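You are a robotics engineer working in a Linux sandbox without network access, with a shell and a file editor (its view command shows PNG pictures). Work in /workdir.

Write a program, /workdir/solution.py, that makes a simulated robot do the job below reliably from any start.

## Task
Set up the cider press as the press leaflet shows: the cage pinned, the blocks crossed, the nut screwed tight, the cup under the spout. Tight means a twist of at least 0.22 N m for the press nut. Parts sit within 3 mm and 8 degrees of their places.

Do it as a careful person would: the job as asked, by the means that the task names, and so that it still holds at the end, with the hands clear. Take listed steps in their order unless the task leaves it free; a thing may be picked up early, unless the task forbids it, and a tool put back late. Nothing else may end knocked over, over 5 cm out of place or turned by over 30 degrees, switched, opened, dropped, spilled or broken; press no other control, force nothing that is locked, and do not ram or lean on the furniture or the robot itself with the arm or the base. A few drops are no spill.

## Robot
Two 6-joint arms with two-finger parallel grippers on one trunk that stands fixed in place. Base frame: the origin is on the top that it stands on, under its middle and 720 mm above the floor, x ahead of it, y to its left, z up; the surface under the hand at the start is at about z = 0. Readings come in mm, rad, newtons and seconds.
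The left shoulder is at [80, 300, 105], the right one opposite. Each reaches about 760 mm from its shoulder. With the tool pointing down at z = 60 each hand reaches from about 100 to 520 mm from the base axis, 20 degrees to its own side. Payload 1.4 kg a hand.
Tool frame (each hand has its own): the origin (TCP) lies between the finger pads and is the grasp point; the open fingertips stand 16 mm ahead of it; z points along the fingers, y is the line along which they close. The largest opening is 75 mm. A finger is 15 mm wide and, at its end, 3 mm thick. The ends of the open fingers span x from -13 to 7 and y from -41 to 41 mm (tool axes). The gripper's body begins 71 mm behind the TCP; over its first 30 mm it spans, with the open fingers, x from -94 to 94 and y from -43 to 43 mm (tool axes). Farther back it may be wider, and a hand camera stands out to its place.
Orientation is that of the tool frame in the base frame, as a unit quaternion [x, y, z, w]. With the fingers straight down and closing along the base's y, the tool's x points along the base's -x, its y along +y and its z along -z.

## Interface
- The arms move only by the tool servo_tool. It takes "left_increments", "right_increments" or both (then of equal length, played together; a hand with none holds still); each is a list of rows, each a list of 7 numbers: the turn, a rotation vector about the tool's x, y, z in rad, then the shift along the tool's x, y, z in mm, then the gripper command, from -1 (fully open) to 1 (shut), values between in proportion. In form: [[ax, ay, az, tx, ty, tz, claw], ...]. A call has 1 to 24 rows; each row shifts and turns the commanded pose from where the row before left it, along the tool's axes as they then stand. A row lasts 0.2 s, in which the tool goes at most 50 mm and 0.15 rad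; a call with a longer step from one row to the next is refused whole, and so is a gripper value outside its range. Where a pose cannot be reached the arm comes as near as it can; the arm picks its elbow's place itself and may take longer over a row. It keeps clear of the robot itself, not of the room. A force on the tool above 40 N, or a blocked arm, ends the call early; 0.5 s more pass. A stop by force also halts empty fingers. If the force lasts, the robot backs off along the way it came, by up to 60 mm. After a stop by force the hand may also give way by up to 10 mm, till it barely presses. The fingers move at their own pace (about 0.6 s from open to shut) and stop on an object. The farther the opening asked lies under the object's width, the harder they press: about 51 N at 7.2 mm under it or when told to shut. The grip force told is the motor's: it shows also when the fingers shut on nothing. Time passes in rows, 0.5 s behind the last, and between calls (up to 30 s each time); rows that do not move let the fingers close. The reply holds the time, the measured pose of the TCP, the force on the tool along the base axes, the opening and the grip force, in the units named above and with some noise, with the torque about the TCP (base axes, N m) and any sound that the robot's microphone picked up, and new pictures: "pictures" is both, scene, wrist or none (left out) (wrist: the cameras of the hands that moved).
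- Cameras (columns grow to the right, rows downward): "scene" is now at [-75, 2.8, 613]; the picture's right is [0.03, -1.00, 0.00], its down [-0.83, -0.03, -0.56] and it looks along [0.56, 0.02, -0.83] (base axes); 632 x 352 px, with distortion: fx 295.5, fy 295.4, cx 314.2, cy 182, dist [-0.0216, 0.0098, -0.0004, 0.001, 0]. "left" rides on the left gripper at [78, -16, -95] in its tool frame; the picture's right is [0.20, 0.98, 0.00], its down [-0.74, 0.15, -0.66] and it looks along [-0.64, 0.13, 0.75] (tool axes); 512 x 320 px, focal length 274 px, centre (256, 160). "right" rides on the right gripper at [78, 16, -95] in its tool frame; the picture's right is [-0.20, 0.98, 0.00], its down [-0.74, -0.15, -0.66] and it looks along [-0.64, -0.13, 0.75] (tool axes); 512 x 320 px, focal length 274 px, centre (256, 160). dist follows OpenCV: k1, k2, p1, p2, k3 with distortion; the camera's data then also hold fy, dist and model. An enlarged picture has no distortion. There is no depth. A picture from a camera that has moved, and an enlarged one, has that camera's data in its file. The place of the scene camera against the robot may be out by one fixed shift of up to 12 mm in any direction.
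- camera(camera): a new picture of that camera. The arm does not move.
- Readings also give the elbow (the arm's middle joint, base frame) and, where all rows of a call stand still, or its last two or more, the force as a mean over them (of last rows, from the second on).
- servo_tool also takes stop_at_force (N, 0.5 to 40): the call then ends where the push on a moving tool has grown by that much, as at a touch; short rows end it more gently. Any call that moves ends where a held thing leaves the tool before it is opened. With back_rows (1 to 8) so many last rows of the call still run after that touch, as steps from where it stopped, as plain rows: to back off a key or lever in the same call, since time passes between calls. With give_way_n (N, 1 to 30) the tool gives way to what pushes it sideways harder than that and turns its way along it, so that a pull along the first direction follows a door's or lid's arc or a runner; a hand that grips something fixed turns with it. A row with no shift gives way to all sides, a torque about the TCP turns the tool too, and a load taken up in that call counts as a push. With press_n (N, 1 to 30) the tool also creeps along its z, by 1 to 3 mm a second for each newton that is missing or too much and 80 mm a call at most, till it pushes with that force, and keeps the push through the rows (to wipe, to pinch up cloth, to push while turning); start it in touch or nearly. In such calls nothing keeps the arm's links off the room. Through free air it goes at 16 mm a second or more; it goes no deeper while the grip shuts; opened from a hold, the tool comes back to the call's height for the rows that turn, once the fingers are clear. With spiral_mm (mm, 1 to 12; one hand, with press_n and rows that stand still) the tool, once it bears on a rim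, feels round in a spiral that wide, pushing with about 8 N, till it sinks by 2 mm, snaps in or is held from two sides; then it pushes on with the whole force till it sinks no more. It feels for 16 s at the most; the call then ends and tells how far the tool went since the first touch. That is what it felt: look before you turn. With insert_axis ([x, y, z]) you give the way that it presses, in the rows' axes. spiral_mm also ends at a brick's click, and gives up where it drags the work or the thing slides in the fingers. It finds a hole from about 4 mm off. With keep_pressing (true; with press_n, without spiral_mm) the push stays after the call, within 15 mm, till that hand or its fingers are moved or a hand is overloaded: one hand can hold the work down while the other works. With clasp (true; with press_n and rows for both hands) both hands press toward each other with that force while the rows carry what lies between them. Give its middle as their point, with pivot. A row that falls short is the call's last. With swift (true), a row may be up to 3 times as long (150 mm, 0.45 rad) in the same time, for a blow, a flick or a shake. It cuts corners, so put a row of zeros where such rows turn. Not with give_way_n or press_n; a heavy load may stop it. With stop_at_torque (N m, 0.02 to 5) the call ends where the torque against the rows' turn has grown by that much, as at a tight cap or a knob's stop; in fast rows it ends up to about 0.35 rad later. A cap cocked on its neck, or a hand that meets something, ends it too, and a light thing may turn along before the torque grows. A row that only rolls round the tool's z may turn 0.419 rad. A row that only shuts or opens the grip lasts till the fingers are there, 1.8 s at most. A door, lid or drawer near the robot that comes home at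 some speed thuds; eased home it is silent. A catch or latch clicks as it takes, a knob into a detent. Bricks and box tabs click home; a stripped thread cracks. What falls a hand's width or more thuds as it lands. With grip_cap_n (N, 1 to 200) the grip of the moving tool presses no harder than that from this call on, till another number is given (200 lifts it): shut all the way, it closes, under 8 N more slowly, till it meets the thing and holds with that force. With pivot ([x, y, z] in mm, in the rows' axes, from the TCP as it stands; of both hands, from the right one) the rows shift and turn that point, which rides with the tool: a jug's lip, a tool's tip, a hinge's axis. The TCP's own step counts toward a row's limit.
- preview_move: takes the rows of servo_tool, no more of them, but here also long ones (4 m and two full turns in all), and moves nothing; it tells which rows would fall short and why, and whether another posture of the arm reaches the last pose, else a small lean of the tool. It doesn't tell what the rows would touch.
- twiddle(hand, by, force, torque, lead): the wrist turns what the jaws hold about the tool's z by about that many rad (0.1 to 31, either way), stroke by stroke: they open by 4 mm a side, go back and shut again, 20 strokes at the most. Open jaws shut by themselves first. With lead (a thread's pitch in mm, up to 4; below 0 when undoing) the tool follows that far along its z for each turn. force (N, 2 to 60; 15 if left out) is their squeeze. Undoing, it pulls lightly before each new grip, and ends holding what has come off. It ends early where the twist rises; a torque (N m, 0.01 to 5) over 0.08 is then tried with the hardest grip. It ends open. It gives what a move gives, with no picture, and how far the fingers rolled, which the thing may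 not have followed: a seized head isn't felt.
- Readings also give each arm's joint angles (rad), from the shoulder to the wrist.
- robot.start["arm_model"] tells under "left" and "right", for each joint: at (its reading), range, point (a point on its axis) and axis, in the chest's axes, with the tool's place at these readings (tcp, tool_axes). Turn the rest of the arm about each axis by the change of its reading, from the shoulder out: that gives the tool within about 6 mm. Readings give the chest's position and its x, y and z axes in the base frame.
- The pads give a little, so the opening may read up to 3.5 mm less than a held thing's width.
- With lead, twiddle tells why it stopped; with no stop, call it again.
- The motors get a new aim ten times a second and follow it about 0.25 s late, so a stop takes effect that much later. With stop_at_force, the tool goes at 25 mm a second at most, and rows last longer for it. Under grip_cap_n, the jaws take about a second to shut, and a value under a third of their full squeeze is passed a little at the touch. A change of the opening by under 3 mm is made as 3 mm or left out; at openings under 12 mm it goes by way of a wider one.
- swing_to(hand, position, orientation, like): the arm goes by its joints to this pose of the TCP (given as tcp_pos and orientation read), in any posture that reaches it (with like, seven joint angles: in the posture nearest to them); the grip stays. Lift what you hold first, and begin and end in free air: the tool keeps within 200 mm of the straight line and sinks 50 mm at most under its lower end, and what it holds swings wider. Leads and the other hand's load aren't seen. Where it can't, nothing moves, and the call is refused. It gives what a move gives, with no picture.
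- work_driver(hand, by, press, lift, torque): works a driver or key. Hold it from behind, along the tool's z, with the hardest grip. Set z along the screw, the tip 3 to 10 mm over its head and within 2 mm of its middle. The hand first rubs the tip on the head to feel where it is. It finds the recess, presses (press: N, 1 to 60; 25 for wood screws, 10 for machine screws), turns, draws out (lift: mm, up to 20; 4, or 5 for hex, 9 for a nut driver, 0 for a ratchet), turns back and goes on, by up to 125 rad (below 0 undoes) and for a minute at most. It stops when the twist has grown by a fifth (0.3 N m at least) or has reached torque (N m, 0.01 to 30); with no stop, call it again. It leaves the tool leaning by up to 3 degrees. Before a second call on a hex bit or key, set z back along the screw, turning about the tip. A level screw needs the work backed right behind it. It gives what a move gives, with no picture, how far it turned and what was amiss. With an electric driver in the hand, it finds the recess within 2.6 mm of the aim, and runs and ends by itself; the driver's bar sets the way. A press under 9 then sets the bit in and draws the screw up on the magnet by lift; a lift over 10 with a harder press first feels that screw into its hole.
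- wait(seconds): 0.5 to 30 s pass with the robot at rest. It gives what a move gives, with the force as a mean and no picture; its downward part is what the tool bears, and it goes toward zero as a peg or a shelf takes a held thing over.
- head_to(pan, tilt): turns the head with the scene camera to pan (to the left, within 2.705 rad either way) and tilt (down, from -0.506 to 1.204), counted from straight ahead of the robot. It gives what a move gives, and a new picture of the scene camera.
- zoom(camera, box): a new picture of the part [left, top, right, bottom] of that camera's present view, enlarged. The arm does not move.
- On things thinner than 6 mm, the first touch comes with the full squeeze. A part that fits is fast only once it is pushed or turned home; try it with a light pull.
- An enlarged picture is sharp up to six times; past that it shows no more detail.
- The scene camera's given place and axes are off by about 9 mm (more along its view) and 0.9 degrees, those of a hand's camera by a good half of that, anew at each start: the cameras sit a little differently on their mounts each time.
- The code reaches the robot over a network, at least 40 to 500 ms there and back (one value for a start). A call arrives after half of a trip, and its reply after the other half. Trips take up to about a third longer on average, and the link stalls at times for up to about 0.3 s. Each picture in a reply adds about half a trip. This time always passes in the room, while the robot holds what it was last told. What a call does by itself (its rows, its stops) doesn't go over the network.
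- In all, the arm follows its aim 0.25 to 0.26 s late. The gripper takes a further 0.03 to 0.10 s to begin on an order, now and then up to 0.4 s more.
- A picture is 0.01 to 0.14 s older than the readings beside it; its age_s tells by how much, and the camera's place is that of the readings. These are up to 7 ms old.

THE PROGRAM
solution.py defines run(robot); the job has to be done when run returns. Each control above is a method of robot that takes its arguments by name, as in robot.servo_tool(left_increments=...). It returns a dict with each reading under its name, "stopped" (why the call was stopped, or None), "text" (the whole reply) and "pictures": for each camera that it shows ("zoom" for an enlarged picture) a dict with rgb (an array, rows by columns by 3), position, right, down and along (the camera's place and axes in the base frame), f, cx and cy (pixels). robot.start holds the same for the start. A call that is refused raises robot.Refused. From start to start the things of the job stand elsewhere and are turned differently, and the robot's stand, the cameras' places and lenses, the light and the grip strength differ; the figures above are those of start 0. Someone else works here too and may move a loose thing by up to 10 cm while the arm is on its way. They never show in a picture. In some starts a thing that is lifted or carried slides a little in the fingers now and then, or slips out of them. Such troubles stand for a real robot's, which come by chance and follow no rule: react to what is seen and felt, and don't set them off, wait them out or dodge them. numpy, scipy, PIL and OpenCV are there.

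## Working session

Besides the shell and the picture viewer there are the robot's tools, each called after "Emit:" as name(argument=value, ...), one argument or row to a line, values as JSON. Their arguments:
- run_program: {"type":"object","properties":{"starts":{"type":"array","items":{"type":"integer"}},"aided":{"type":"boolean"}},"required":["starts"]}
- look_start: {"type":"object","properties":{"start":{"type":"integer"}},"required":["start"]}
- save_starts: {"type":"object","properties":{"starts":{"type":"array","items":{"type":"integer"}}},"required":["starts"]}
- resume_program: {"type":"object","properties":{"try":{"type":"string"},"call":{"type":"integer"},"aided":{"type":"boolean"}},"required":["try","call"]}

Start 0 reads:
clock: 0.0
left_tcp_pos: [397.8, 296.3, 111.5]
left_orientation: [-0.001, 1.0, -0.002, -0.009]
left_ft_force: [-0.8, 0.8, -0.2]
left_wrist_torque: [-0.02, -0.03, -0.01]
left_finger_gap: 74.9
left_grip_force: 0.0
left_joint angles: [0.009, 0.447, 0.0, 1.332, 1.381, 1.566, 0.009]
left_elbow: [194.0, 299.1, 343.0]
right_tcp_pos: [398.7, -296.4, 118.8]
right_orientation: [-0.001, 1.0, 0.002, -0.015]
right_ft_force: [-0.6, 0.3, -0.2]
right_wrist_torque: [-0.04, -0.03, -0.01]
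right_finger_gap: 74.9
right_grip_force: 0.0
right_joint angles: [0.009, 0.464, 0.0, 1.279, 1.426, 1.566, 0.007]
right_elbow: [198.1, -299.1, 340.9]
chest position: [0.1, -0.1, 105.0]
chest axes: [[1.0, 0.0, 0.0], [0.0, 1.0, 0.0], [0.0, 0.0, 1.0]]
head pan, tilt: [0.031, 0.976]
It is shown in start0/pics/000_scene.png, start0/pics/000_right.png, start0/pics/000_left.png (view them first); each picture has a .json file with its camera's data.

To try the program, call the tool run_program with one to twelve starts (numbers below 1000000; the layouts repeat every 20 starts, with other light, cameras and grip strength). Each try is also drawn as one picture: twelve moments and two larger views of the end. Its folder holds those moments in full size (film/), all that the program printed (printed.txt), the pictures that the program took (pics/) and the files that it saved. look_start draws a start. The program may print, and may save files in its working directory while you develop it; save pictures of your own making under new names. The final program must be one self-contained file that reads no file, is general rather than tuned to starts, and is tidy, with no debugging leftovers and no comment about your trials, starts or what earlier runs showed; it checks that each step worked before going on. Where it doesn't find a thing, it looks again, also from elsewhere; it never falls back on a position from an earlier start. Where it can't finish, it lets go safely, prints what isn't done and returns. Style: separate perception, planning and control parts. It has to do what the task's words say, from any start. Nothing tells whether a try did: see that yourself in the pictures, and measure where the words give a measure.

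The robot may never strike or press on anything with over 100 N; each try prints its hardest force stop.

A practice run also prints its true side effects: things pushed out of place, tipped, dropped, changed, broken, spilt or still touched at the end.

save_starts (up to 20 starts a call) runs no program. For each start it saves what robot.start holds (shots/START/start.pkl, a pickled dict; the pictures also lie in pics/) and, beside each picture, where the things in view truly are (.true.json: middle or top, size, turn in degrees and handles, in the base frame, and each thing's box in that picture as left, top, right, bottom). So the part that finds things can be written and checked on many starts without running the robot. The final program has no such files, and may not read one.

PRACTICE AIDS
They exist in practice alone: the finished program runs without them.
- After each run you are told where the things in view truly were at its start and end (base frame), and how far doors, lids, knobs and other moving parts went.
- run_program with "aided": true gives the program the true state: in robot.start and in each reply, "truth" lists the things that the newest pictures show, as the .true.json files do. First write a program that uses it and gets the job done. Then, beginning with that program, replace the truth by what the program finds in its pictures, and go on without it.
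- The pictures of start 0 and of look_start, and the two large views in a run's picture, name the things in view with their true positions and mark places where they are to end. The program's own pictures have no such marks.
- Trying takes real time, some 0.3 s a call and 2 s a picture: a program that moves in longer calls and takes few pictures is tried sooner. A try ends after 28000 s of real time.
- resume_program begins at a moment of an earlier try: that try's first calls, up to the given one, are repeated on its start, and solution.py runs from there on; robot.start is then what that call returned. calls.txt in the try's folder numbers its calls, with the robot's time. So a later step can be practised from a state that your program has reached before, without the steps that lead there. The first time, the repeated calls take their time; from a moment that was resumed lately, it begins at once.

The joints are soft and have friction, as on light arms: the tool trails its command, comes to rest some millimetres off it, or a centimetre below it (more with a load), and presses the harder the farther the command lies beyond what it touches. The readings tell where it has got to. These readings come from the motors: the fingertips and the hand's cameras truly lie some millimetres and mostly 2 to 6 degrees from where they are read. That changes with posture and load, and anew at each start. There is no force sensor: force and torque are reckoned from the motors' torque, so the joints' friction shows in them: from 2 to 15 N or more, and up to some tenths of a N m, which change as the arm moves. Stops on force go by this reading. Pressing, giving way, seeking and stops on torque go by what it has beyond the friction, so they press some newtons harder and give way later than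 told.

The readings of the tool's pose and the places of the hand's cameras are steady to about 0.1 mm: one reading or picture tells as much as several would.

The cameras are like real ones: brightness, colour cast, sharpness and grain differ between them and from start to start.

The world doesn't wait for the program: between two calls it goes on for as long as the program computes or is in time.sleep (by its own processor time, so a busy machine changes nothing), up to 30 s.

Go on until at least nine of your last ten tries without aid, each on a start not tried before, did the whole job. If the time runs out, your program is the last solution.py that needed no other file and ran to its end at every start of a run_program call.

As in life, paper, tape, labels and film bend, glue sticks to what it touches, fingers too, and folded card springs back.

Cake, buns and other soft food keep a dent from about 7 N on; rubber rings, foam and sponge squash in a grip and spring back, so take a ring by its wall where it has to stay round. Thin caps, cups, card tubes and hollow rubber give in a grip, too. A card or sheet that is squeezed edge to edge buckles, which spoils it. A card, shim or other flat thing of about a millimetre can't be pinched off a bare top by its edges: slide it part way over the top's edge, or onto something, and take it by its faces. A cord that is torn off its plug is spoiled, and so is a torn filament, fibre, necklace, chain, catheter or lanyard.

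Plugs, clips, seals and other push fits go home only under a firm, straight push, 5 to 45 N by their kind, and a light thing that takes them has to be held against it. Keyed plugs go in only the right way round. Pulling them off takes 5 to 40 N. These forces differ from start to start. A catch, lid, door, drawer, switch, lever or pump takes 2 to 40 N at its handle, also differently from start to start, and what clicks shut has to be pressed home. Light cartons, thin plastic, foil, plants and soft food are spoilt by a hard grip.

```bash
cd /workdir; ls -laR . | head -60; cat start0/pics/*.json; nproc; free -g; python3 -c "import cv2, scipy, numpy; print(cv2.__version__, scipy.__version__, numpy.__version__)"
```

```text
.:
total 16
drwxr-xr-x  4 agent agent 4096 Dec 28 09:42 .
drwxr-xr-x 22 root  root  4096 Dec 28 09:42 ..
drwxr-xr-x  2 agent agent 4096 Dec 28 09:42 pics
drwxr-xr-x  3 agent agent 4096 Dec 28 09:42 start0

./pics:
total 8
drwxr-xr-x 2 agent agent 4096 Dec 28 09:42 .
drwxr-xr-x 4 agent agent 4096 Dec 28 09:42 ..

./start0:
total 12
drwxr-xr-x 3 agent agent 4096 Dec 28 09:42 .
drwxr-xr-x 4 agent agent 4096 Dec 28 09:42 ..
drwxr-xr-x 2 agent agent 4096 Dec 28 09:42 pics

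./start0/pics:
total 828
drwxr-xr-x 2 agent agent   4096 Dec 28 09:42 .
drwxr-xr-x 3 agent agent   4096 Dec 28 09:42 ..
-rw-r--r-- 1 agent agent    193 Jan  1  1970 000_left.json
-rw-r--r-- 1 agent agent 238037 Jan  1  1970 000_left.png
-rw-r--r-- 1 agent agent    197 Jan  1  1970 000_right.json
-rw-r--r-- 1 agent agent 247391 Jan  1  1970 000_right.png
-rw-r--r-- 1 agent agent    270 Jan  1  1970 000_scene.json
-rw-r--r-- 1 agent agent 333033 Jan  1  1970 000_scene.png
{"position": [322.7, 280.2, 208.0], "right": [-0.2038, 0.979, 0.0003], "down": [0.7503, 0.156, 0.6424], "along": [0.6289, 0.1312, -0.7663], "f": 274.1, "cx": 256.0, "cy": 160.0, "age_s": 0.049}{"position": [324.2, -281.9, 215.8], "right": [0.2019, 0.9794, -0.0005], "down": [0.7579, -0.156, 0.6336], "along": [0.6204, -0.1283, -0.7737], "f": 274.1, "cx": 256.0, "cy": 160.0, "age_s": 0.041}{"position": [-75.0, 2.8, 613.0], "right": [0.032, -0.9995, 0.0], "down": [-0.8278, -0.0265, -0.5603], "along": [0.5601, 0.0179, -0.8283], "f": 295.5, "cx": 314.2, "cy": 182.0, "fy": 295.4, "dist": [-0.0216, 0.0098, -0.0004, 0.001, 0], "model": "radial", "age_s": 0.019}2
               total        used        free      shared  buff/cache   available
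Mem:               3           0           3           0           0           3
Swap:              0           0           0
4.12.0 1.16.1 2.3.5
```

View /workdir/start0/pics/000_scene.png

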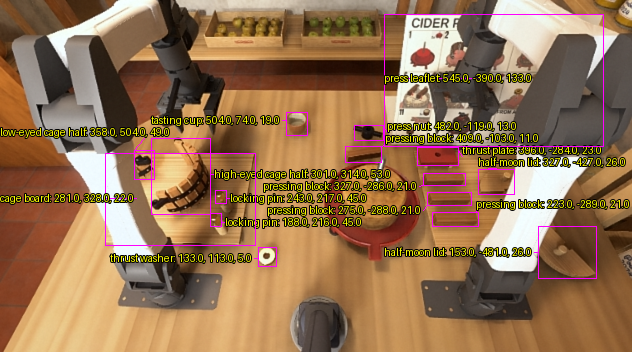

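View /workdir/start0/pics/000_right.png

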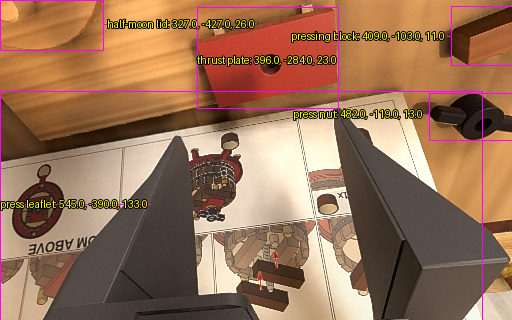

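View /workdir/start0/pics/000_left.png

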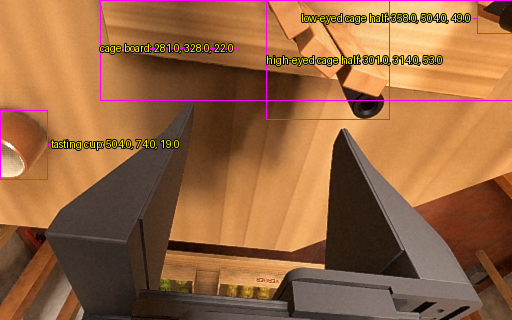

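Emit:
save_starts(
  starts=[0,1,2,3,4,5,6,7,8,9,10,11,12,13,14,15,16,17,18,19],
)

```text
shots/0: start.pkl, pics/000_scene.true.json, pics/000_right.true.json, pics/000_left.true.json
shots/1: start.pkl, pics/000_scene.true.json, pics/000_right.true.json, pics/000_left.true.json
shots/2: start.pkl, pics/000_scene.true.json, pics/000_right.true.json, pics/000_left.true.json
shots/3: start.pkl, pics/000_scene.true.json, pics/000_right.true.json, pics/000_left.true.json
shots/4: start.pkl, pics/000_scene.true.json, pics/000_right.true.json, pics/000_left.true.json
shots/5: start.pkl, pics/000_scene.true.json, pics/000_right.true.json, pics/000_left.true.json
shots/6: start.pkl, pics/000_scene.true.json, pics/000_right.true.json, pics/000_left.true.json
shots/7: start.pkl, pics/000_scene.true.json, pics/000_right.true.json, pics/000_left.true.json
shots/8: start.pkl, pics/000_scene.true.json, pics/000_right.true.json, pics/000_left.true.json
shots/9: start.pkl, pics/000_scene.true.json, pics/000_right.true.json, pics/000_left.true.json
shots/10: start.pkl, pics/000_scene.true.json, pics/000_right.true.json, pics/000_left.true.json
shots/11: start.pkl, pics/000_scene.true.json, pics/000_right.true.json, pics/000_left.true.json
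shots/12: start.pkl, pics/000_scene.true.json, pics/000_right.true.json, pics/000_left.true.json
shots/13: start.pkl, pics/000_scene.true.json, pics/000_right.true.json, pics/000_left.true.json
shots/14: start.pkl, pics/000_scene.true.json, pics/000_right.true.json, pics/000_left.true.json
shots/15: start.pkl, pics/000_scene.true.json, pics/000_right.true.json, pics/000_left.true.json
shots/16: start.pkl, pics/000_scene.true.json, pics/000_right.true.json, pics/000_left.true.json
shots/17: start.pkl, pics/000_scene.true.json, pics/000_right.true.json, pics/000_left.true.json
shots/18: start.pkl, pics/000_scene.true.json, pics/000_right.true.json, pics/000_left.true.json
shots/19: start.pkl, pics/000_scene.true.json, pics/000_right.true.json, pics/000_left.true.json
```

Emit:
look_start(
  start=1,
)

```text
clock: 0.0
left_tcp_pos: [397.5, 296.7, 111.9]
left_orientation: [-0.001, 1.0, -0.002, -0.01]
left_ft_force: [-0.1, 0.4, 0.4]
left_wrist_torque: [0.04, 0.01, -0.01]
left_finger_gap: 75.1
left_grip_force: 0.1
left_joint angles: [0.007, 0.447, 0.0, 1.332, 1.382, 1.567, 0.009]
left_elbow: [194.0, 299.1, 343.1]
right_tcp_pos: [398.2, -295.9, 118.8]
right_orientation: [-0.001, 1.0, 0.003, -0.017]
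right_ft_force: [0.1, 0.0, -0.9]
right_wrist_torque: [0.01, -0.01, 0.01]
right_finger_gap: 75.1
right_grip_force: 0.0
right_joint angles: [0.007, 0.466, 0.0, 1.279, 1.431, 1.564, 0.007]
right_elbow: [198.0, -298.9, 341.2]
chest position: [-0.0, -0.1, 104.9]
chest axes: [[1.0, 0.0, 0.0], [0.0, 1.0, 0.0], [0.0, 0.0, 1.0]]
head pan, tilt: [0.014, 1.094]
pictures: runs/002_start1/pics/000_scene.png, runs/002_start1/pics/000_right.png, runs/002_start1/pics/000_left.png
```

```bash
cd /workdir; python3 -c "
import json,pickle
d=json.load(open('shots/0/pics/000_scene.true.json'))
print(type(d))
for t in (d if isinstance(d,list) else d.items()): print(t)
s=pickle.load(open('shots/0/start.pkl','rb'))
for k,v in s.items():
    if k!='pictures': print(k,':',v)
print(s['pictures']['scene'].keys())
"; ls shots/0/pics; which gcc g++ cc clang; python3 -c "import numba" ; python3 -c "import matplotlib"; pip list 2>/dev/null
```

```text
<class 'dict'>
('time_s', 0.0)
('things', [{'name': 'low-eyed cage half', 'centre': [358.0, 504.0, 49.0], 'size': [84.0, 190.0, 85.0], 'yaw': -34.0, 'tilt': 7, 'foot_top_z': [-5.0, 104.0], 'box': [134, 150, 154, 179]}, {'name': 'high-eyed cage half', 'centre': [301.0, 314.0, 53.0], 'size': [84.0, 190.0, 85.0], 'yaw': -89.0, 'tilt': 0, 'foot_top_z': [10.0, 95.0], 'box': [151, 138, 210, 214]}, {'name': 'locking pin', 'centre': [188.0, 216.0, 45.0], 'size': [17.0, 17.0, 70.0], 'yaw': -89.0, 'tilt': 0, 'foot_top_z': [10.0, 80.0], 'box': [210, 213, 221, 226]}, {'name': 'half-moon lid', 'centre': [153.0, -481.0, 26.0], 'size': [125.0, 61.0, 31.0], 'yaw': 26.0, 'tilt': 0, 'foot_top_z': [10.0, 41.0], 'box': [538, 226, 596, 278]}, {'name': 'locking pin', 'centre': [243.0, 217.0, 45.0], 'size': [17.0, 17.0, 70.0], 'yaw': -89.0, 'tilt': 0, 'foot_top_z': [10.0, 80.0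], 'box': [215, 190, 226, 203]}, {'name': 'half-moon lid', 'centre': [327.0, -427.0, 26.0], 'size': [125.0, 61.0, 31.0], 'yaw': -88.0, 'tilt': 0, 'foot_top_z': [10.0, 41.0], 'box': [478, 169, 514, 194]}, {'name': 'pressing block', 'centre': [409.0, -103.0, 11.0], 'size': [88.0, 22.0, 22.0], 'yaw': 102.0, 'tilt': 0, 'foot_top_z': [0.0, 22.0], 'box': [345, 146, 381, 162]}, {'name': 'pressing block', 'centre': [223.0, -289.0, 21.0], 'size': [88.0, 22.0, 22.0], 'yaw': -88.0, 'tilt': 0, 'foot_top_z': [10.0, 32.0], 'box': [432, 212, 478, 226]}, {'name': 'pressing block', 'centre': [275.0, -288.0, 21.0], 'size': [88.0, 22.0, 22.0], 'yaw': -88.0, 'tilt': 0, 'foot_top_z': [10.0, 32.0], 'box': [427, 192, 471, 205]}, {'name': 'pressing block', 'centre': [327.0, -286.0, 21.0], 'size': [88.0, 22.0, 22.0], 'yaw': -88.0, 'tilt': 0, 'foot_top_z': [10.0, 32.0], 'box': [423, 173, 465, 185]}, {'name': 'thrust plate', 'centre': [396.0, -284.0, 23.0], 'size': [48.0, 90.0, 12.0], 'yaw': 2.0, 'tilt': 0, 'foot_top_z': [17.0, 29.0], 'box': [417, 147, 458, 165]}, {'name': 'thrust washer', 'centre': [133.0, 113.0, 5.0], 'size': [36.0, 36.0, 10.0], 'yaw': 117.0, 'tilt': 0, 'foot_top_z': [0.0, 10.0], 'box': [258, 247, 276, 266]}, {'name': 'tasting cup', 'centre': [504.0, 74.0, 19.0], 'size': [56.0, 53.0, 38.0], 'yaw': -32.0, 'tilt': 0, 'foot_top_z': [0.0, 38.0], 'box': [286, 112, 307, 135]}, {'name': 'press nut', 'centre': [482.0, -119.0, 13.0], 'size': [80.0, 32.0, 26.0], 'yaw': -110.0, 'tilt': 0, 'foot_top_z': [0.0, 26.0], 'box': [354, 125, 383, 140]}, {'name': 'cage board', 'centre': [281.0, 328.0, 22.0], 'size': [300.0, 250.0, 44.0], 'yaw': -89.0, 'tilt': 0, 'foot_top_z': [0.0, 44.0], 'box': [105, 153, 255, 245]}, {'name': 'press leaflet', 'centre': [545.0, -390.0, 133.0], 'size': [420.0, 193.0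, 265.0], 'yaw': -90.0, 'tilt': 0, 'foot_top_z': [0.0, 265.0], 'box': [384, 14, 603, 146]}])
stopped : None
text : clock: 0.0
left_tcp_pos: [397.8, 296.3, 111.5]
left_orientation: [-0.001, 1.0, -0.002, -0.009]
left_ft_force: [-0.8, 0.8, -0.2]
left_wrist_torque: [-0.02, -0.03, -0.01]
left_finger_gap: 74.9
left_grip_force: 0.0
left_joint angles: [0.009, 0.447, 0.0, 1.332, 1.381, 1.566, 0.009]
left_elbow: [194.0, 299.1, 343.0]
right_tcp_pos: [398.7, -296.4, 118.8]
right_orientation: [-0.001, 1.0, 0.002, -0.015]
right_ft_force: [-0.6, 0.3, -0.2]
right_wrist_torque: [-0.04, -0.03, -0.01]
right_finger_gap: 74.9
right_grip_force: 0.0
right_joint angles: [0.009, 0.464, 0.0, 1.279, 1.426, 1.566, 0.007]
right_elbow: [198.1, -299.1, 340.9]
chest position: [0.1, -0.1, 105.0]
chest axes: [[1.0, 0.0, 0.0], [0.0, 1.0, 0.0], [0.0, 0.0, 1.0]]
head pan, tilt: [0.031, 0.976]
clock : 0.0
left_tcp_pos : [397.8, 296.3, 111.5]
left_orientation : [-0.001, 1.0, -0.002, -0.009]
left_ft_force : [-0.8, 0.8, -0.2]
left_wrist_torque : [-0.02, -0.03, -0.01]
left_finger_gap : 74.9
left_grip_force : 0.0
left_joint angles : [0.009, 0.447, 0.0, 1.332, 1.381, 1.566, 0.009]
left_elbow : [194.0, 299.1, 343.0]
right_tcp_pos : [398.7, -296.4, 118.8]
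right_orientation : [-0.001, 1.0, 0.002, -0.015]
right_ft_force : [-0.6, 0.3, -0.2]
right_wrist_torque : [-0.04, -0.03, -0.01]
right_finger_gap : 74.9
right_grip_force : 0.0
right_joint angles : [0.009, 0.464, 0.0, 1.279, 1.426, 1.566, 0.007]
right_elbow : [198.1, -299.1, 340.9]
chest position : [0.1, -0.1, 105.0]
chest axes : [[1.0, 0.0, 0.0], [0.0, 1.0, 0.0], [0.0, 0.0, 1.0]]
head pan, tilt : [0.031, 0.976]
arm_model : {'left': {'at': [0.00803, 0.4468, 0.00017, 1.33204, 1.3809, 1.56626, 0.0089], 'range': [[-2.58309, 3.01942], [-1.53589, 2.05949], [0.0, 0.0], [0.03491, 3.05433], [-1.53589, 1.53589], [0.03491, 3.10669], [-2.05949, 2.05949]], 'point': [[60.0, 300.0, -40.9], [80.0, 299.8, 0.0], [80.0, 299.8, 0.0], [194.0, 298.9, 238.1], [446.1, 296.9, 246.2], [484.3, 296.6, 171.5], [444.2, 296.8, 137.0]], 'axis': [[0.0, 0.0, -1.0], [0.008, 1.0, 0.0], [0.0, 0.0, 0.0], [0.008, 1.0, 0.0], [0.008, 1.0, 0.0], [0.9998, -0.008, -0.0181], [0.0182, 0.0044, 0.9998]], 'slides': [False, False, False, False, False, False, False], 'tcp': [397.8, 296.2, 6.8], 'tool_axes': [[-0.9998, -0.0009, 0.0182], [-0.001, 1.0, -0.0043], [-0.0182, -0.0044, -0.9998]]}, 'right': {'at': [0.00803, 0.46496, 0.0, 1.28002, 1.42628, 1.56591, 0.00663], 'range': [[-2.58309, 3.01942], [-1.53589, 2.05949], [0.0, 0.0], [0.03491, 3.05433], [-1.53589, 1.53589], [0.03491, 3.10669], [-2.05949, 2.05949]], 'point': [[60.0, -300.0, -40.9], [80.0, -299.8, 0.0], [80.0, -299.8, 0.0], [198.4, -298.9, 236.0], [450.1, -296.9, 252.6], [487.3, -296.6, 177.5], [446.8, -296.7, 143.4]], 'axis': [[0.0, 0.0, 1.0], [-0.008, 1.0, 0.0], [0.0, 0.0, 0.0], [-0.008, 1.0, 0.0], [-0.008, 1.0, 0.0], [-0.9995, -0.008, 0.0297], [-0.0297, 0.0047, -0.9995]], 'slides': [False, False, False, False, False, False, False], 'tcp': [398.9, -296.2, 13.7],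 'tool_axes': [[-0.9996, -0.0013, 0.0297], [-0.0011, 1.0, 0.0047], [-0.0297, 0.0047, -0.9995]]}}
dict_keys(['position', 'right', 'down', 'along', 'f', 'cx', 'cy', 'fy', 'dist', 'model', 'age_s', 'rgb'])
000_left.json
000_left.png
000_left.true.json
000_right.json
000_right.png
000_right.true.json
000_scene.json
000_scene.png
000_scene.true.jsonwhich: no gcc in (/usr/local/sbin:/usr/local/bin:/usr/sbin:/usr/bin:/sbin:/bin)
which: no g++ in (/usr/local/sbin:/usr/local/bin:/usr/sbin:/usr/bin:/sbin:/bin)
which: no cc in (/usr/local/sbin:/usr/local/bin:/usr/sbin:/usr/bin:/sbin:/bin)
which: no clang in (/usr/local/sbin:/usr/local/bin:/usr/sbin:/usr/bin:/sbin:/bin)
Traceback (most recent call last):
  File "<string>", line 1, in <module>
    import numba
ModuleNotFoundError: No module named 'numba'
Traceback (most recent call last):
  File "<string>", line 1, in <module>
    import matplotlib
ModuleNotFoundError: No module named 'matplotlib'
```

View /workdir/runs/002_start1/pics/000_scene.png

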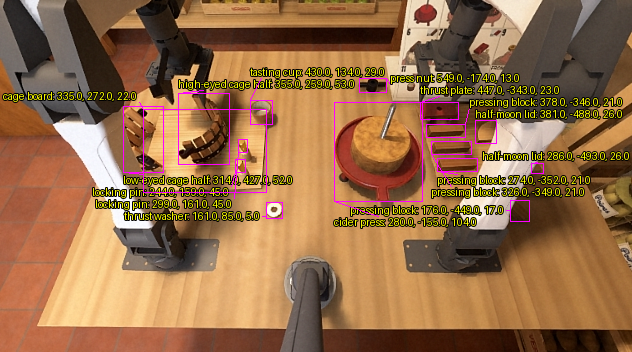

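```bash
cd /workdir; mkdir -p tmp; python3 -c "
import pickle,numpy as np,cv2
ims=[]
for i in range(20):
    s=pickle.load(open(f'shots/{i}/start.pkl','rb'))
    im=s['pictures']['scene']['rgb'][:,:,::-1].copy()
    print(i,im.shape,s['head pan, tilt'],s['pictures']['scene']['position'],s['pictures']['scene']['f'],s['pictures']['scene'].get('dist'),s['left_tcp_pos'],s['right_tcp_pos'],s['pictures']['left']['f'],s['pictures']['left']['rgb'].shape)
    im=cv2.resize(im,(632,352))
    cv2.putText(im,str(i),(5,25),0,1,(0,255,0),2)
    ims.append(im)
for k in range(0,20,9):
    l=ims[k:k+9]
    while len(l)<9: l.append(np.zeros_like(ims[0]))
    cv2.imwrite(f'tmp/all{k}.png',np.vstack([np.hstack(l[j:j+3]) for j in (0,3,6)]))
"
python3 -c "
import json
for i in range(20):
    seen={}
    for c in ('scene','left','right'):
        for t in json.load(open(f'/workdir/shots/{i}/pics/000_{c}.true.json'))['things']:
            seen[(t['name'],tuple(t['centre']))]=t
    print('--',i)
    for k,t in sorted(seen.items()): print('  ',t['name'],t['centre'],t['size'],t['yaw'],t['tilt'],t['foot_top_z'],{a:b for a,b in t.items() if a not in ('name','centre','size','yaw','tilt','foot_top_z','box')} or '')
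" > tmp/layouts.txt; head -150 tmp/layouts.txt
```

```text
0 (352, 632, 3) [0.031, 0.976] [-75.    2.8 613. ] 295.5 [-0.0216  0.0098 -0.0004  0.001   0.    ] [397.8, 296.3, 111.5] [398.7, -296.4, 118.8] 274.1 (320, 512, 3)
1 (352, 632, 3) [0.014, 1.094] [-85.1   1.1 603.5] 276.4 [-0.0216  0.0098 -0.0004  0.001   0.    ] [397.5, 296.7, 111.9] [398.2, -295.9, 118.8] 274.1 (320, 512, 3)
2 (352, 632, 3) [-0.052, 0.894] [-68.7  -4.8 620.2] 238.8 [-0.0216  0.0098 -0.0004  0.001   0.    ] [396.7, 295.9, 113.2] [399.3, -296.0, 118.6] 274.1 (320, 512, 3)
3 (352, 632, 3) [0.038, 0.902] [-69.3   3.4 619.4] 282.9 [-0.0216  0.0098 -0.0004  0.001   0.    ] [392.6, 296.0, 113.5] [398.7, -296.6, 119.0] 274.1 (320, 512, 3)
4 (352, 632, 3) [-0.047, 0.899] [-69.1  -4.2 619.7] 229.6 [-0.0216  0.0098 -0.0004  0.001   0.    ] [398.6, 296.4, 112.5] [398.4, -296.3, 119.2] 274.1 (320, 512, 3)
5 (352, 632, 3) [0.063, 1.087] [-84.7   4.8 604. ] 272.0 [-0.0216  0.0098 -0.0004  0.001   0.    ] [399.5, 296.3, 111.1] [399.2, -296.0, 118.4] 274.1 (320, 512, 3)
6 (352, 632, 3) [-0.122, 1.03] [-80.1  -9.8 608.5] 234.1 [-0.0216  0.0098 -0.0004  0.001   0.    ] [395.2, 296.2, 112.8] [398.7, -296.4, 118.8] 274.1 (320, 512, 3)
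7 (352, 632, 3) [0.108, 1.021] [-79.2   8.8 609.2] 251.2 [-0.0216  0.0098 -0.0004  0.001   0.    ] [397.7, 295.9, 108.3] [168.5, -536.1, 117.6] 274.1 (320, 512, 3)
8 (352, 632, 3) [-0.387, 1.038] [-86.1 -30.2 607.7] 238.6 [-0.0216  0.0098 -0.0004  0.001   0.    ] [397.7, 296.9, 148.6] [400.0, -297.0, 115.9] 274.1 (320, 512, 3)
9 (352, 632, 3) [-0.077, 0.981] [-75.6  -6.5 612.5] 248.5 [-0.0216  0.0098 -0.0004  0.001   0.    ] [398.5, 296.5, 112.9] [397.8, -296.6, 119.5] 274.1 (320, 512, 3)
10 (352, 632, 3) [0.04, 1.11] [-86.6   2.9 602.3] 271.7 [-0.0216  0.0098 -0.0004  0.001   0.    ] [398.4, 295.8, 112.4] [399.5, -296.6, 119.0] 274.1 (320, 512, 3)
11 (352, 632, 3) [-0.037, 0.948] [-72.8  -3.2 615.3] 229.5 [-0.0216  0.0098 -0.0004  0.001   0.    ] [398.1, 296.1, 112.0] [398.9, -295.9, 118.9] 274.1 (320, 512, 3)
12 (352, 632, 3) [0.035, 0.923] [-70.8   3.1 617.6] 240.0 [-0.0216  0.0098 -0.0004  0.001   0.    ] [397.3, 296.1, 116.3] [395.4, -296.6, 123.1] 274.1 (320, 512, 3)
13 (352, 632, 3) [-0.028, 1.011] [-78.   -2.4 610. ] 230.0 [-0.0216  0.0098 -0.0004  0.001   0.    ] [399.5, 296.2, 113.7] [398.3, -296.1, 119.6] 274.1 (320, 512, 3)
14 (352, 632, 3) [-0.042, 0.916] [-70.4  -3.8 618.2] 253.5 [-0.0216  0.0098 -0.0004  0.001   0.    ] [398.1, 295.8, 112.7] [399.6, -296.3, 118.7] 274.1 (320, 512, 3)
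15 (352, 632, 3) [-0.042, 1.105] [-86.1  -3.1 602.7] 244.6 [-0.0216  0.0098 -0.0004  0.001   0.    ] [398.0, 296.0, 127.2] [397.4, -296.4, 126.7] 274.1 (320, 512, 3)
16 (352, 632, 3) [0.021, 1.014] [-78.1   1.7 609.8] 296.8 [-0.0216  0.0098 -0.0004  0.001   0.    ] [398.4, 295.7, 110.3] [226.2, -503.7, 116.5] 274.1 (320, 512, 3)
17 (352, 632, 3) [-0.061, 1.056] [-81.9  -4.8 606.4] 221.0 [-0.0216  0.0098 -0.0004  0.001   0.    ] [398.3, 295.8, 116.9] [395.1, -296.9, 124.2] 274.1 (320, 512, 3)
18 (352, 632, 3) [-0.091, 1.014] [-78.5  -7.4 609.7] 282.1 [-0.0216  0.0098 -0.0004  0.001   0.    ] [398.7, 296.0, 112.3] [399.0, -296.3, 118.5] 274.1 (320, 512, 3)
19 (352, 632, 3) [0.014, 1.068] [-82.9   1.1 605.4] 275.8 [-0.0216  0.0098 -0.0004  0.001   0.    ] [393.8, 295.9, 112.4] [399.6, -296.4, 116.3] 274.1 (320, 512, 3)
-- 0
   cage board [281.0, 328.0, 22.0] [300.0, 250.0, 44.0] -89.0 0 [0.0, 44.0] 
   half-moon lid [153.0, -481.0, 26.0] [125.0, 61.0, 31.0] 26.0 0 [10.0, 41.0] 
   half-moon lid [327.0, -427.0, 26.0] [125.0, 61.0, 31.0] -88.0 0 [10.0, 41.0] 
   high-eyed cage half [301.0, 314.0, 53.0] [84.0, 190.0, 85.0] -89.0 0 [10.0, 95.0] 
   locking pin [188.0, 216.0, 45.0] [17.0, 17.0, 70.0] -89.0 0 [10.0, 80.0] 
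   locking pin [243.0, 217.0, 45.0] [17.0, 17.0, 70.0] -89.0 0 [10.0, 80.0] 
   low-eyed cage half [358.0, 504.0, 49.0] [84.0, 190.0, 85.0] -34.0 7 [-5.0, 104.0] 
   press leaflet [545.0, -390.0, 133.0] [420.0, 193.0, 265.0] -90.0 0 [0.0, 265.0] 
   press nut [482.0, -119.0, 13.0] [80.0, 32.0, 26.0] -110.0 0 [0.0, 26.0] 
   pressing block [223.0, -289.0, 21.0] [88.0, 22.0, 22.0] -88.0 0 [10.0, 32.0] 
   pressing block [275.0, -288.0, 21.0] [88.0, 22.0, 22.0] -88.0 0 [10.0, 32.0] 
   pressing block [327.0, -286.0, 21.0] [88.0, 22.0, 22.0] -88.0 0 [10.0, 32.0] 
   pressing block [409.0, -103.0, 11.0] [88.0, 22.0, 22.0] 102.0 0 [0.0, 22.0] 
   tasting cup [504.0, 74.0, 19.0] [56.0, 53.0, 38.0] -32.0 0 [0.0, 38.0] 
   thrust plate [396.0, -284.0, 23.0] [48.0, 90.0, 12.0] 2.0 0 [17.0, 29.0] 
   thrust washer [133.0, 113.0, 5.0] [36.0, 36.0, 10.0] 117.0 0 [0.0, 10.0] 
-- 1
   cage board [335.0, 272.0, 22.0] [300.0, 250.0, 44.0] -88.0 0 [0.0, 44.0] 
   cider press [280.0, -155.0, 104.0] [202.0, 226.0, 209.0] -90.0 0 [0.0, 209.0] 
   half-moon lid [286.0, -493.0, 26.0] [125.0, 61.0, 31.0] -87.0 0 [10.0, 41.0] 
   half-moon lid [381.0, -488.0, 26.0] [125.0, 61.0, 31.0] -87.0 0 [10.0, 41.0] 
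   high-eyed cage half [355.0, 259.0, 53.0] [84.0, 190.0, 85.0] -88.0 0 [10.0, 95.0] 
   locking pin [244.0, 159.0, 45.0] [17.0, 17.0, 70.0] -88.0 0 [10.0, 80.0] 
   locking pin [299.0, 161.0, 45.0] [17.0, 17.0, 70.0] -88.0 0 [10.0, 80.0] 
   low-eyed cage half [314.0, 427.0, 52.0] [84.0, 190.0, 85.0] -64.0 14 [-8.0, 113.0] 
   press nut [549.0, -174.0, 13.0] [80.0, 32.0, 26.0] 91.0 0 [0.0, 26.0] 
   pressing block [176.0, -449.0, 17.0] [88.0, 22.0, 22.0] -141.0 9 [0.0, 34.0] 
   pressing block [274.0, -352.0, 21.0] [88.0, 22.0, 22.0] -87.0 0 [10.0, 32.0] 
   pressing block [326.0, -349.0, 21.0] [88.0, 22.0, 22.0] -87.0 0 [10.0, 32.0] 
   pressing block [378.0, -346.0, 21.0] [88.0, 22.0, 22.0] -87.0 0 [10.0, 32.0] 
   tasting cup [430.0, 134.0, 29.0] [56.0, 53.0, 38.0] -21.0 0 [10.0, 48.0] 
   thrust plate [447.0, -343.0, 23.0] [48.0, 90.0, 12.0] 3.0 0 [17.0, 29.0] 
   thrust washer [161.0, 85.0, 5.0] [36.0, 36.0, 10.0] -124.0 0 [0.0, 10.0] 
-- 2
   block board [348.0, -415.0, 9.0] [270.0, 280.0, 17.0] -88.0 0 [0.0, 17.0] 
   cage board [346.0, 265.0, 22.0] [300.0, 250.0, 44.0] -85.0 0 [0.0, 44.0] 
   half-moon lid [249.0, -528.0, 26.0] [125.0, 61.0, 31.0] -153.0 0 [10.0, 41.0] 
   half-moon lid [386.0, -469.0, 26.0] [125.0, 61.0, 31.0] -88.0 0 [10.0, 41.0] 
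   high-eyed cage half [367.0, 253.0, 53.0] [84.0, 190.0, 85.0] -85.0 0 [10.0, 95.0] 
   locking pin [260.0, 148.0, 45.0] [17.0, 17.0, 70.0] -85.0 0 [10.0, 80.0] 
   locking pin [315.0, 152.0, 45.0] [17.0, 17.0, 70.0] -85.0 0 [10.0, 80.0] 
   low-eyed cage half [408.0, 371.0, 53.0] [84.0, 190.0, 85.0] 91.0 0 [10.0, 95.0] 
   press nut [465.0, -460.0, 23.0] [80.0, 32.0, 26.0] -88.0 0 [10.0, 36.0] 
   pressing block [230.0, -334.0, 21.0] [88.0, 22.0, 22.0] -88.0 0 [10.0, 32.0] 
   pressing block [334.0, -330.0, 21.0] [88.0, 22.0, 22.0] -88.0 0 [10.0, 32.0] 
   pressing block [386.0, -328.0, 21.0] [88.0, 22.0, 22.0] -88.0 0 [10.0, 32.0] 
   pressing block [463.0, -170.0, 11.0] [88.0, 22.0, 22.0] 80.0 0 [0.0, 22.0] 
   tasting cup [530.0, 14.0, 19.0] [56.0, 53.0, 38.0] -16.0 0 [0.0, 38.0] 
   thrust plate [569.0, -169.0, 6.0] [48.0, 90.0, 12.0] -74.0 0 [0.0, 12.0] 
   thrust washer [254.0, 371.0, 15.0] [36.0, 36.0, 10.0] -173.0 0 [10.0, 20.0] 
-- 3
   block board [342.0, -420.0, 9.0] [270.0, 280.0, 17.0] -90.0 0 [0.0, 17.0] 
   cage board [345.0, 270.0, 22.0] [300.0, 250.0, 44.0] -90.0 0 [0.0, 44.0] 
   half-moon lid [283.0, -475.0, 26.0] [125.0, 61.0, 31.0] -90.0 0 [10.0, 41.0] 
   half-moon lid [378.0, -476.0, 26.0] [125.0, 61.0, 31.0] -90.0 0 [10.0, 41.0] 
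   high-eyed cage half [365.0, 257.0, 53.0] [84.0, 190.0, 85.0] -90.0 0 [10.0, 95.0] 
   locking pin [250.0, 160.0, 45.0] [17.0, 17.0, 70.0] -90.0 0 [10.0, 80.0] 
   locking pin [305.0, 160.0, 45.0] [17.0, 17.0, 70.0] -90.0 0 [10.0, 80.0] 
   low-eyed cage half [275.0, 393.0, 53.0] [84.0, 190.0, 85.0] -69.0 0 [10.0, 95.0] 
   press nut [170.0, -445.0, 13.0] [80.0, 32.0, 26.0] -126.0 0 [0.0, 26.0] 
   pressing block [227.0, -334.0, 21.0] [88.0, 22.0, 22.0] -90.0 0 [10.0, 32.0] 
   pressing block [331.0, -335.0, 21.0] [88.0, 22.0, 22.0] -90.0 0 [10.0, 32.0] 
   pressing block [383.0, -335.0, 21.0] [88.0, 22.0, 22.0] -90.0 0 [10.0, 32.0] 
   pressing block [441.0, -415.0, 21.0] [88.0, 22.0, 22.0] -83.0 0 [10.0, 32.0] 
   tasting cup [513.0, 109.0, 19.0] [56.0, 53.0, 38.0] 5.0 0 [0.0, 38.0] 
   thrust plate [462.0, -167.0, 6.0] [48.0, 90.0, 12.0] -90.0 0 [0.0, 12.0] 
   thrust washer [259.0, -6.0, 5.0] [36.0, 36.0, 10.0] -48.0 0 [0.0, 10.0] 
-- 4
   block board [339.0, -420.0, 9.0] [270.0, 280.0, 17.0] -90.0 0 [0.0, 17.0] 
   cage board [341.0, 268.0, 22.0] [300.0, 250.0, 44.0] -92.0 0 [0.0, 44.0] 
   half-moon lid [230.0, -507.0, 26.0] [125.0, 61.0, 31.0] 117.0 0 [10.0, 41.0] 
   half-moon lid [375.0, -476.0, 26.0] [125.0, 61.0, 31.0] -90.0 0 [10.0, 41.0] 
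   high-eyed cage half [360.0, 254.0, 53.0] [84.0, 190.0, 85.0] -92.0 0 [10.0, 95.0] 
   locking pin [242.0, 162.0, 45.0] [17.0, 17.0, 70.0] -92.0 0 [10.0, 80.0] 
   locking pin [297.0, 160.0, 45.0] [17.0, 17.0, 70.0] -92.0 0 [10.0, 80.0] 
   low-eyed cage half [288.0, 425.0, 53.0] [84.0, 190.0, 85.0] -81.0 16 [-4.0, 110.0] 
   press nut [454.0, -471.0, 23.0] [80.0, 32.0, 26.0] -90.0 0 [10.0, 36.0] 
   pressing block [203.0, -379.0, 21.0] [88.0, 22.0, 22.0] -79.0 0 [10.0, 32.0] 
   pressing block [277.0, -335.0, 21.0] [88.0, 22.0, 22.0] -90.0 0 [10.0, 32.0] 
   pressing block [329.0, -335.0, 21.0] [88.0, 22.0, 22.0] -90.0 0 [10.0, 32.0] 
   pressing block [381.0, -336.0, 21.0] [88.0, 22.0, 22.0] -90.0 0 [10.0, 32.0] 
   tasting cup [494.0, -8.0, 19.0] [56.0, 53.0, 38.0] 1.0 0 [0.0, 38.0] 
   thrust plate [450.0, -336.0, 23.0] [48.0, 90.0, 12.0] 0.0 0 [17.0, 29.0] 
   thrust washer [517.0, 144.0, 5.0] [36.0, 36.0, 10.0] 104.0 0 [0.0, 10.0] 
-- 5
   block board [356.0, -406.0, 9.0] [270.0, 280.0, 17.0] -90.0 0 [0.0, 17.0] 
   cage board [352.0, 269.0, 22.0] [300.0, 250.0, 44.0] -92.0 0 [0.0, 44.0] 
   cider press [280.0, -155.0, 104.0] [202.0, 226.0, 209.0] -90.0 0 [0.0, 209.0] 
   half-moon lid [208.0, -451.0, 24.0] [125.0, 61.0, 31.0] 178.0 9 [0.0, 49.0] 
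   half-moon lid [392.0, -462.0, 26.0] [125.0, 61.0, 31.0] -90.0 0 [10.0, 41.0] 
   high-eyed cage half [372.0, 255.0, 53.0] [84.0, 190.0, 85.0] -92.0 0 [10.0, 95.0] 
   locking pin [254.0, 162.0, 45.0] [17.0, 17.0, 70.0] -92.0 0 [10.0, 80.0] 
   locking pin [309.0, 160.0, 45.0] [17.0, 17.0, 70.0] -92.0 0 [10.0, 80.0] 
   low-eyed cage half [327.0, 444.0, 50.0] [84.0, 190.0, 85.0] 124.0 6 [-2.0, 102.0] 
   press nut [491.0, -164.0, 13.0] [80.0, 32.0, 26.0] -74.0 0 [0.0, 26.0] 
   pressing block [237.0, -302.0, 21.0] [88.0, 22.0, 22.0] 173.0 0 [10.0, 32.0] 
   pressing block [345.0, -321.0, 21.0] [88.0, 22.0, 22.0] -90.0 0 [10.0, 32.0] 
   pressing block [397.0, -321.0, 21.0] [88.0, 22.0, 22.0] -90.0 0 [10.0, 32.0] 
   tasting cup [554.0, 108.0, 19.0] [56.0, 53.0, 38.0] 111.0 0 [0.0, 38.0] 
   thrust plate [466.0, -321.0, 23.0] [48.0, 90.0, 12.0] 0.0 0 [17.0, 29.0] 
   thrust washer [179.0, 271.0, 5.0] [36.0, 36.0, 10.0] 107.0 0 [0.0, 10.0] 
-- 6
   block board [348.0, -389.0, 9.0] [270.0, 280.0, 17.0] -92.0 0 [0.0, 17.0] 
   cage board [309.0, 312.0, 22.0] [300.0, 250.0, 44.0] -99.0 0 [0.0, 44.0] 
   half-moon lid [204.0, -490.0, 26.0] [125.0, 61.0, 31.0] -27.0 8 [0.0, 51.0] 
   half-moon lid [345.0, -462.0, 26.0] [125.0, 61.0, 31.0] 33.0 0 [10.0, 41.0] 
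   high-eyed cage half [327.0, 295.0, 53.0] [84.0, 190.0, 85.0] -99.0 0 [10.0, 95.0] 
   locking pin [198.0, 218.0, 45.0] [17.0, 17.0, 70.0] -99.0 0 [10.0, 80.0] 
   locking pin [252.0, 210.0, 45.0] [17.0, 17.0, 70.0] -99.0 0 [10.0, 80.0] 
   low-eyed cage half [345.0, 411.0, 53.0] [84.0, 190.0, 85.0] -99.0 0 [10.0, 95.0] 
   press nut [461.0, -443.0, 23.0] [80.0, 32.0, 26.0] -92.0 0 [10.0, 36.0] 
   pressing block [201.0, -326.0, 20.0] [88.0, 22.0, 22.0] 138.0 12 [0.0, 39.0] 
   pressing block [287.0, -303.0, 21.0] [88.0, 22.0, 22.0] -92.0 0 [10.0, 32.0] 
   pressing block [339.0, -304.0, 21.0] [88.0, 22.0, 22.0] -92.0 0 [10.0, 32.0] 
   pressing block [391.0, -306.0, 21.0] [88.0, 22.0, 22.0] -92.0 0 [10.0, 32.0] 
   tasting cup [131.0, 170.0, 19.0] [56.0, 53.0, 38.0] 155.0 0 [0.0, 38.0] 
   thrust plate [478.0, -78.0, 6.0] [48.0, 90.0, 12.0] -178.0 0 [0.0, 12.0] 
   thrust washer [495.0, 89.0, 5.0] [36.0, 36.0, 10.0] -152.0 0 [0.0, 10.0] 
-- 7
   block board [356.0, -406.0, 9.0] [270.0, 280.0, 17.0] -90.0 0 [0.0, 17.0] 
   cage board [343.0, 266.0, 22.0] [300.0, 250.0, 44.0] -85.0 0 [0.0, 44.0] 
   half-moon lid [297.0, -462.0, 26.0] [125.0, 61.0, 31.0] -90.0 0 [10.0, 41.0] 
   half-moon lid [392.0, -462.0, 26.0] [125.0, 61.0, 31.0] -90.0 0 [10.0, 41.0] 
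   high-eyed cage half [364.0, 254.0, 53.0] [84.0, 190.0, 85.0] -85.0 0 [10.0, 95.0] 
   locking pin [257.0, 149.0, 45.0] [17.0, 17.0, 70.0] -85.0 0 [10.0, 80.0] 
   locking pin [312.0, 153.0, 45.0] [17.0, 17.0, 70.0] -85.0 0 [10.0, 80.0] 
   low-eyed cage half [310.0, 436.0, 49.0] [84.0, 190.0, 85.0] -50.0 6 [-5.0, 102.0] 
   press nut [471.0, -456.0, 23.0] [80.0, 32.0, 26.0] -90.0 0 [10.0, 36.0] 
   pressing block [127.0, -427.0, 11.0] [88.0, 22.0, 22.0] -134.0 0 [0.0, 22.0] 
   pressing block [209.0, -304.0, 20.0] [88.0, 22.0, 22.0] -28.0 12 [0.0, 40.0] 
   pressing block [345.0, -321.0, 21.0] [88.0, 22.0, 22.0] -90.0 0 [10.0, 32.0] 
   pressing block [397.0, -321.0, 21.0] [88.0, 22.0, 22.0] -90.0 0 [10.0, 32.0] 
   tasting cup [451.0, 7.0, 19.0] [56.0, 53.0, 38.0] -98.0 0 [0.0, 38.0] 
   thrust plate [543.0, -104.0, 6.0] [48.0, 90.0, 12.0] -79.0 0 [0.0, 12.0] 
   thrust washer [270.0, -10.0, 5.0] [36.0, 36.0, 10.0] 45.0 0 [0.0, 10.0] 
-- 8
   cage board [308.0, 273.0, 22.0] [300.0, 250.0, 44.0] -89.0 0 [0.0, 44.0] 
   cider press [280.0, -155.0, 104.0] [202.0, 226.0, 209.0] -90.0 0 [0.0, 209.0] 
   half-moon lid [222.0, -512.0, 26.0] [125.0, 61.0, 31.0] 85.0 0 [10.0, 41.0] 
   half-moon lid [371.0, -487.0, 26.0] [125.0, 61.0, 31.0] -90.0 0 [10.0, 41.0] 
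   high-eyed cage half [329.0, 260.0, 53.0] [84.0, 190.0, 85.0] -89.0 0 [10.0, 95.0] 
   locking pin [215.0, 162.0, 45.0] [17.0, 17.0, 70.0] -89.0 0 [10.0, 80.0] 
   locking pin [270.0, 163.0, 45.0] [17.0, 17.0, 70.0] -89.0 0 [10.0, 80.0] 
   low-eyed cage half [589.0, 38.0, 43.0] [84.0, 190.0, 85.0] 130.0 0 [0.0, 85.0] 
   press nut [449.0, -480.0, 23.0] [80.0, 32.0, 26.0] -90.0 0 [10.0, 36.0] 
   pressing block [168.0, -397.0, 11.0] [88.0, 22.0, 22.0] -93.0 90 [0.0, 22.0] 
   pressing block [271.0, -346.0, 21.0] [88.0, 22.0, 22.0] -90.0 0 [10.0, 32.0] 
   pressing block [323.0, -346.0, 21.0] [88.0, 22.0, 22.0] -90.0 0 [10.0, 32.0] 
   pressing block [375.0, -346.0, 21.0] [88.0, 22.0, 22.0] -90.0 0 [10.0, 32.0] 
```

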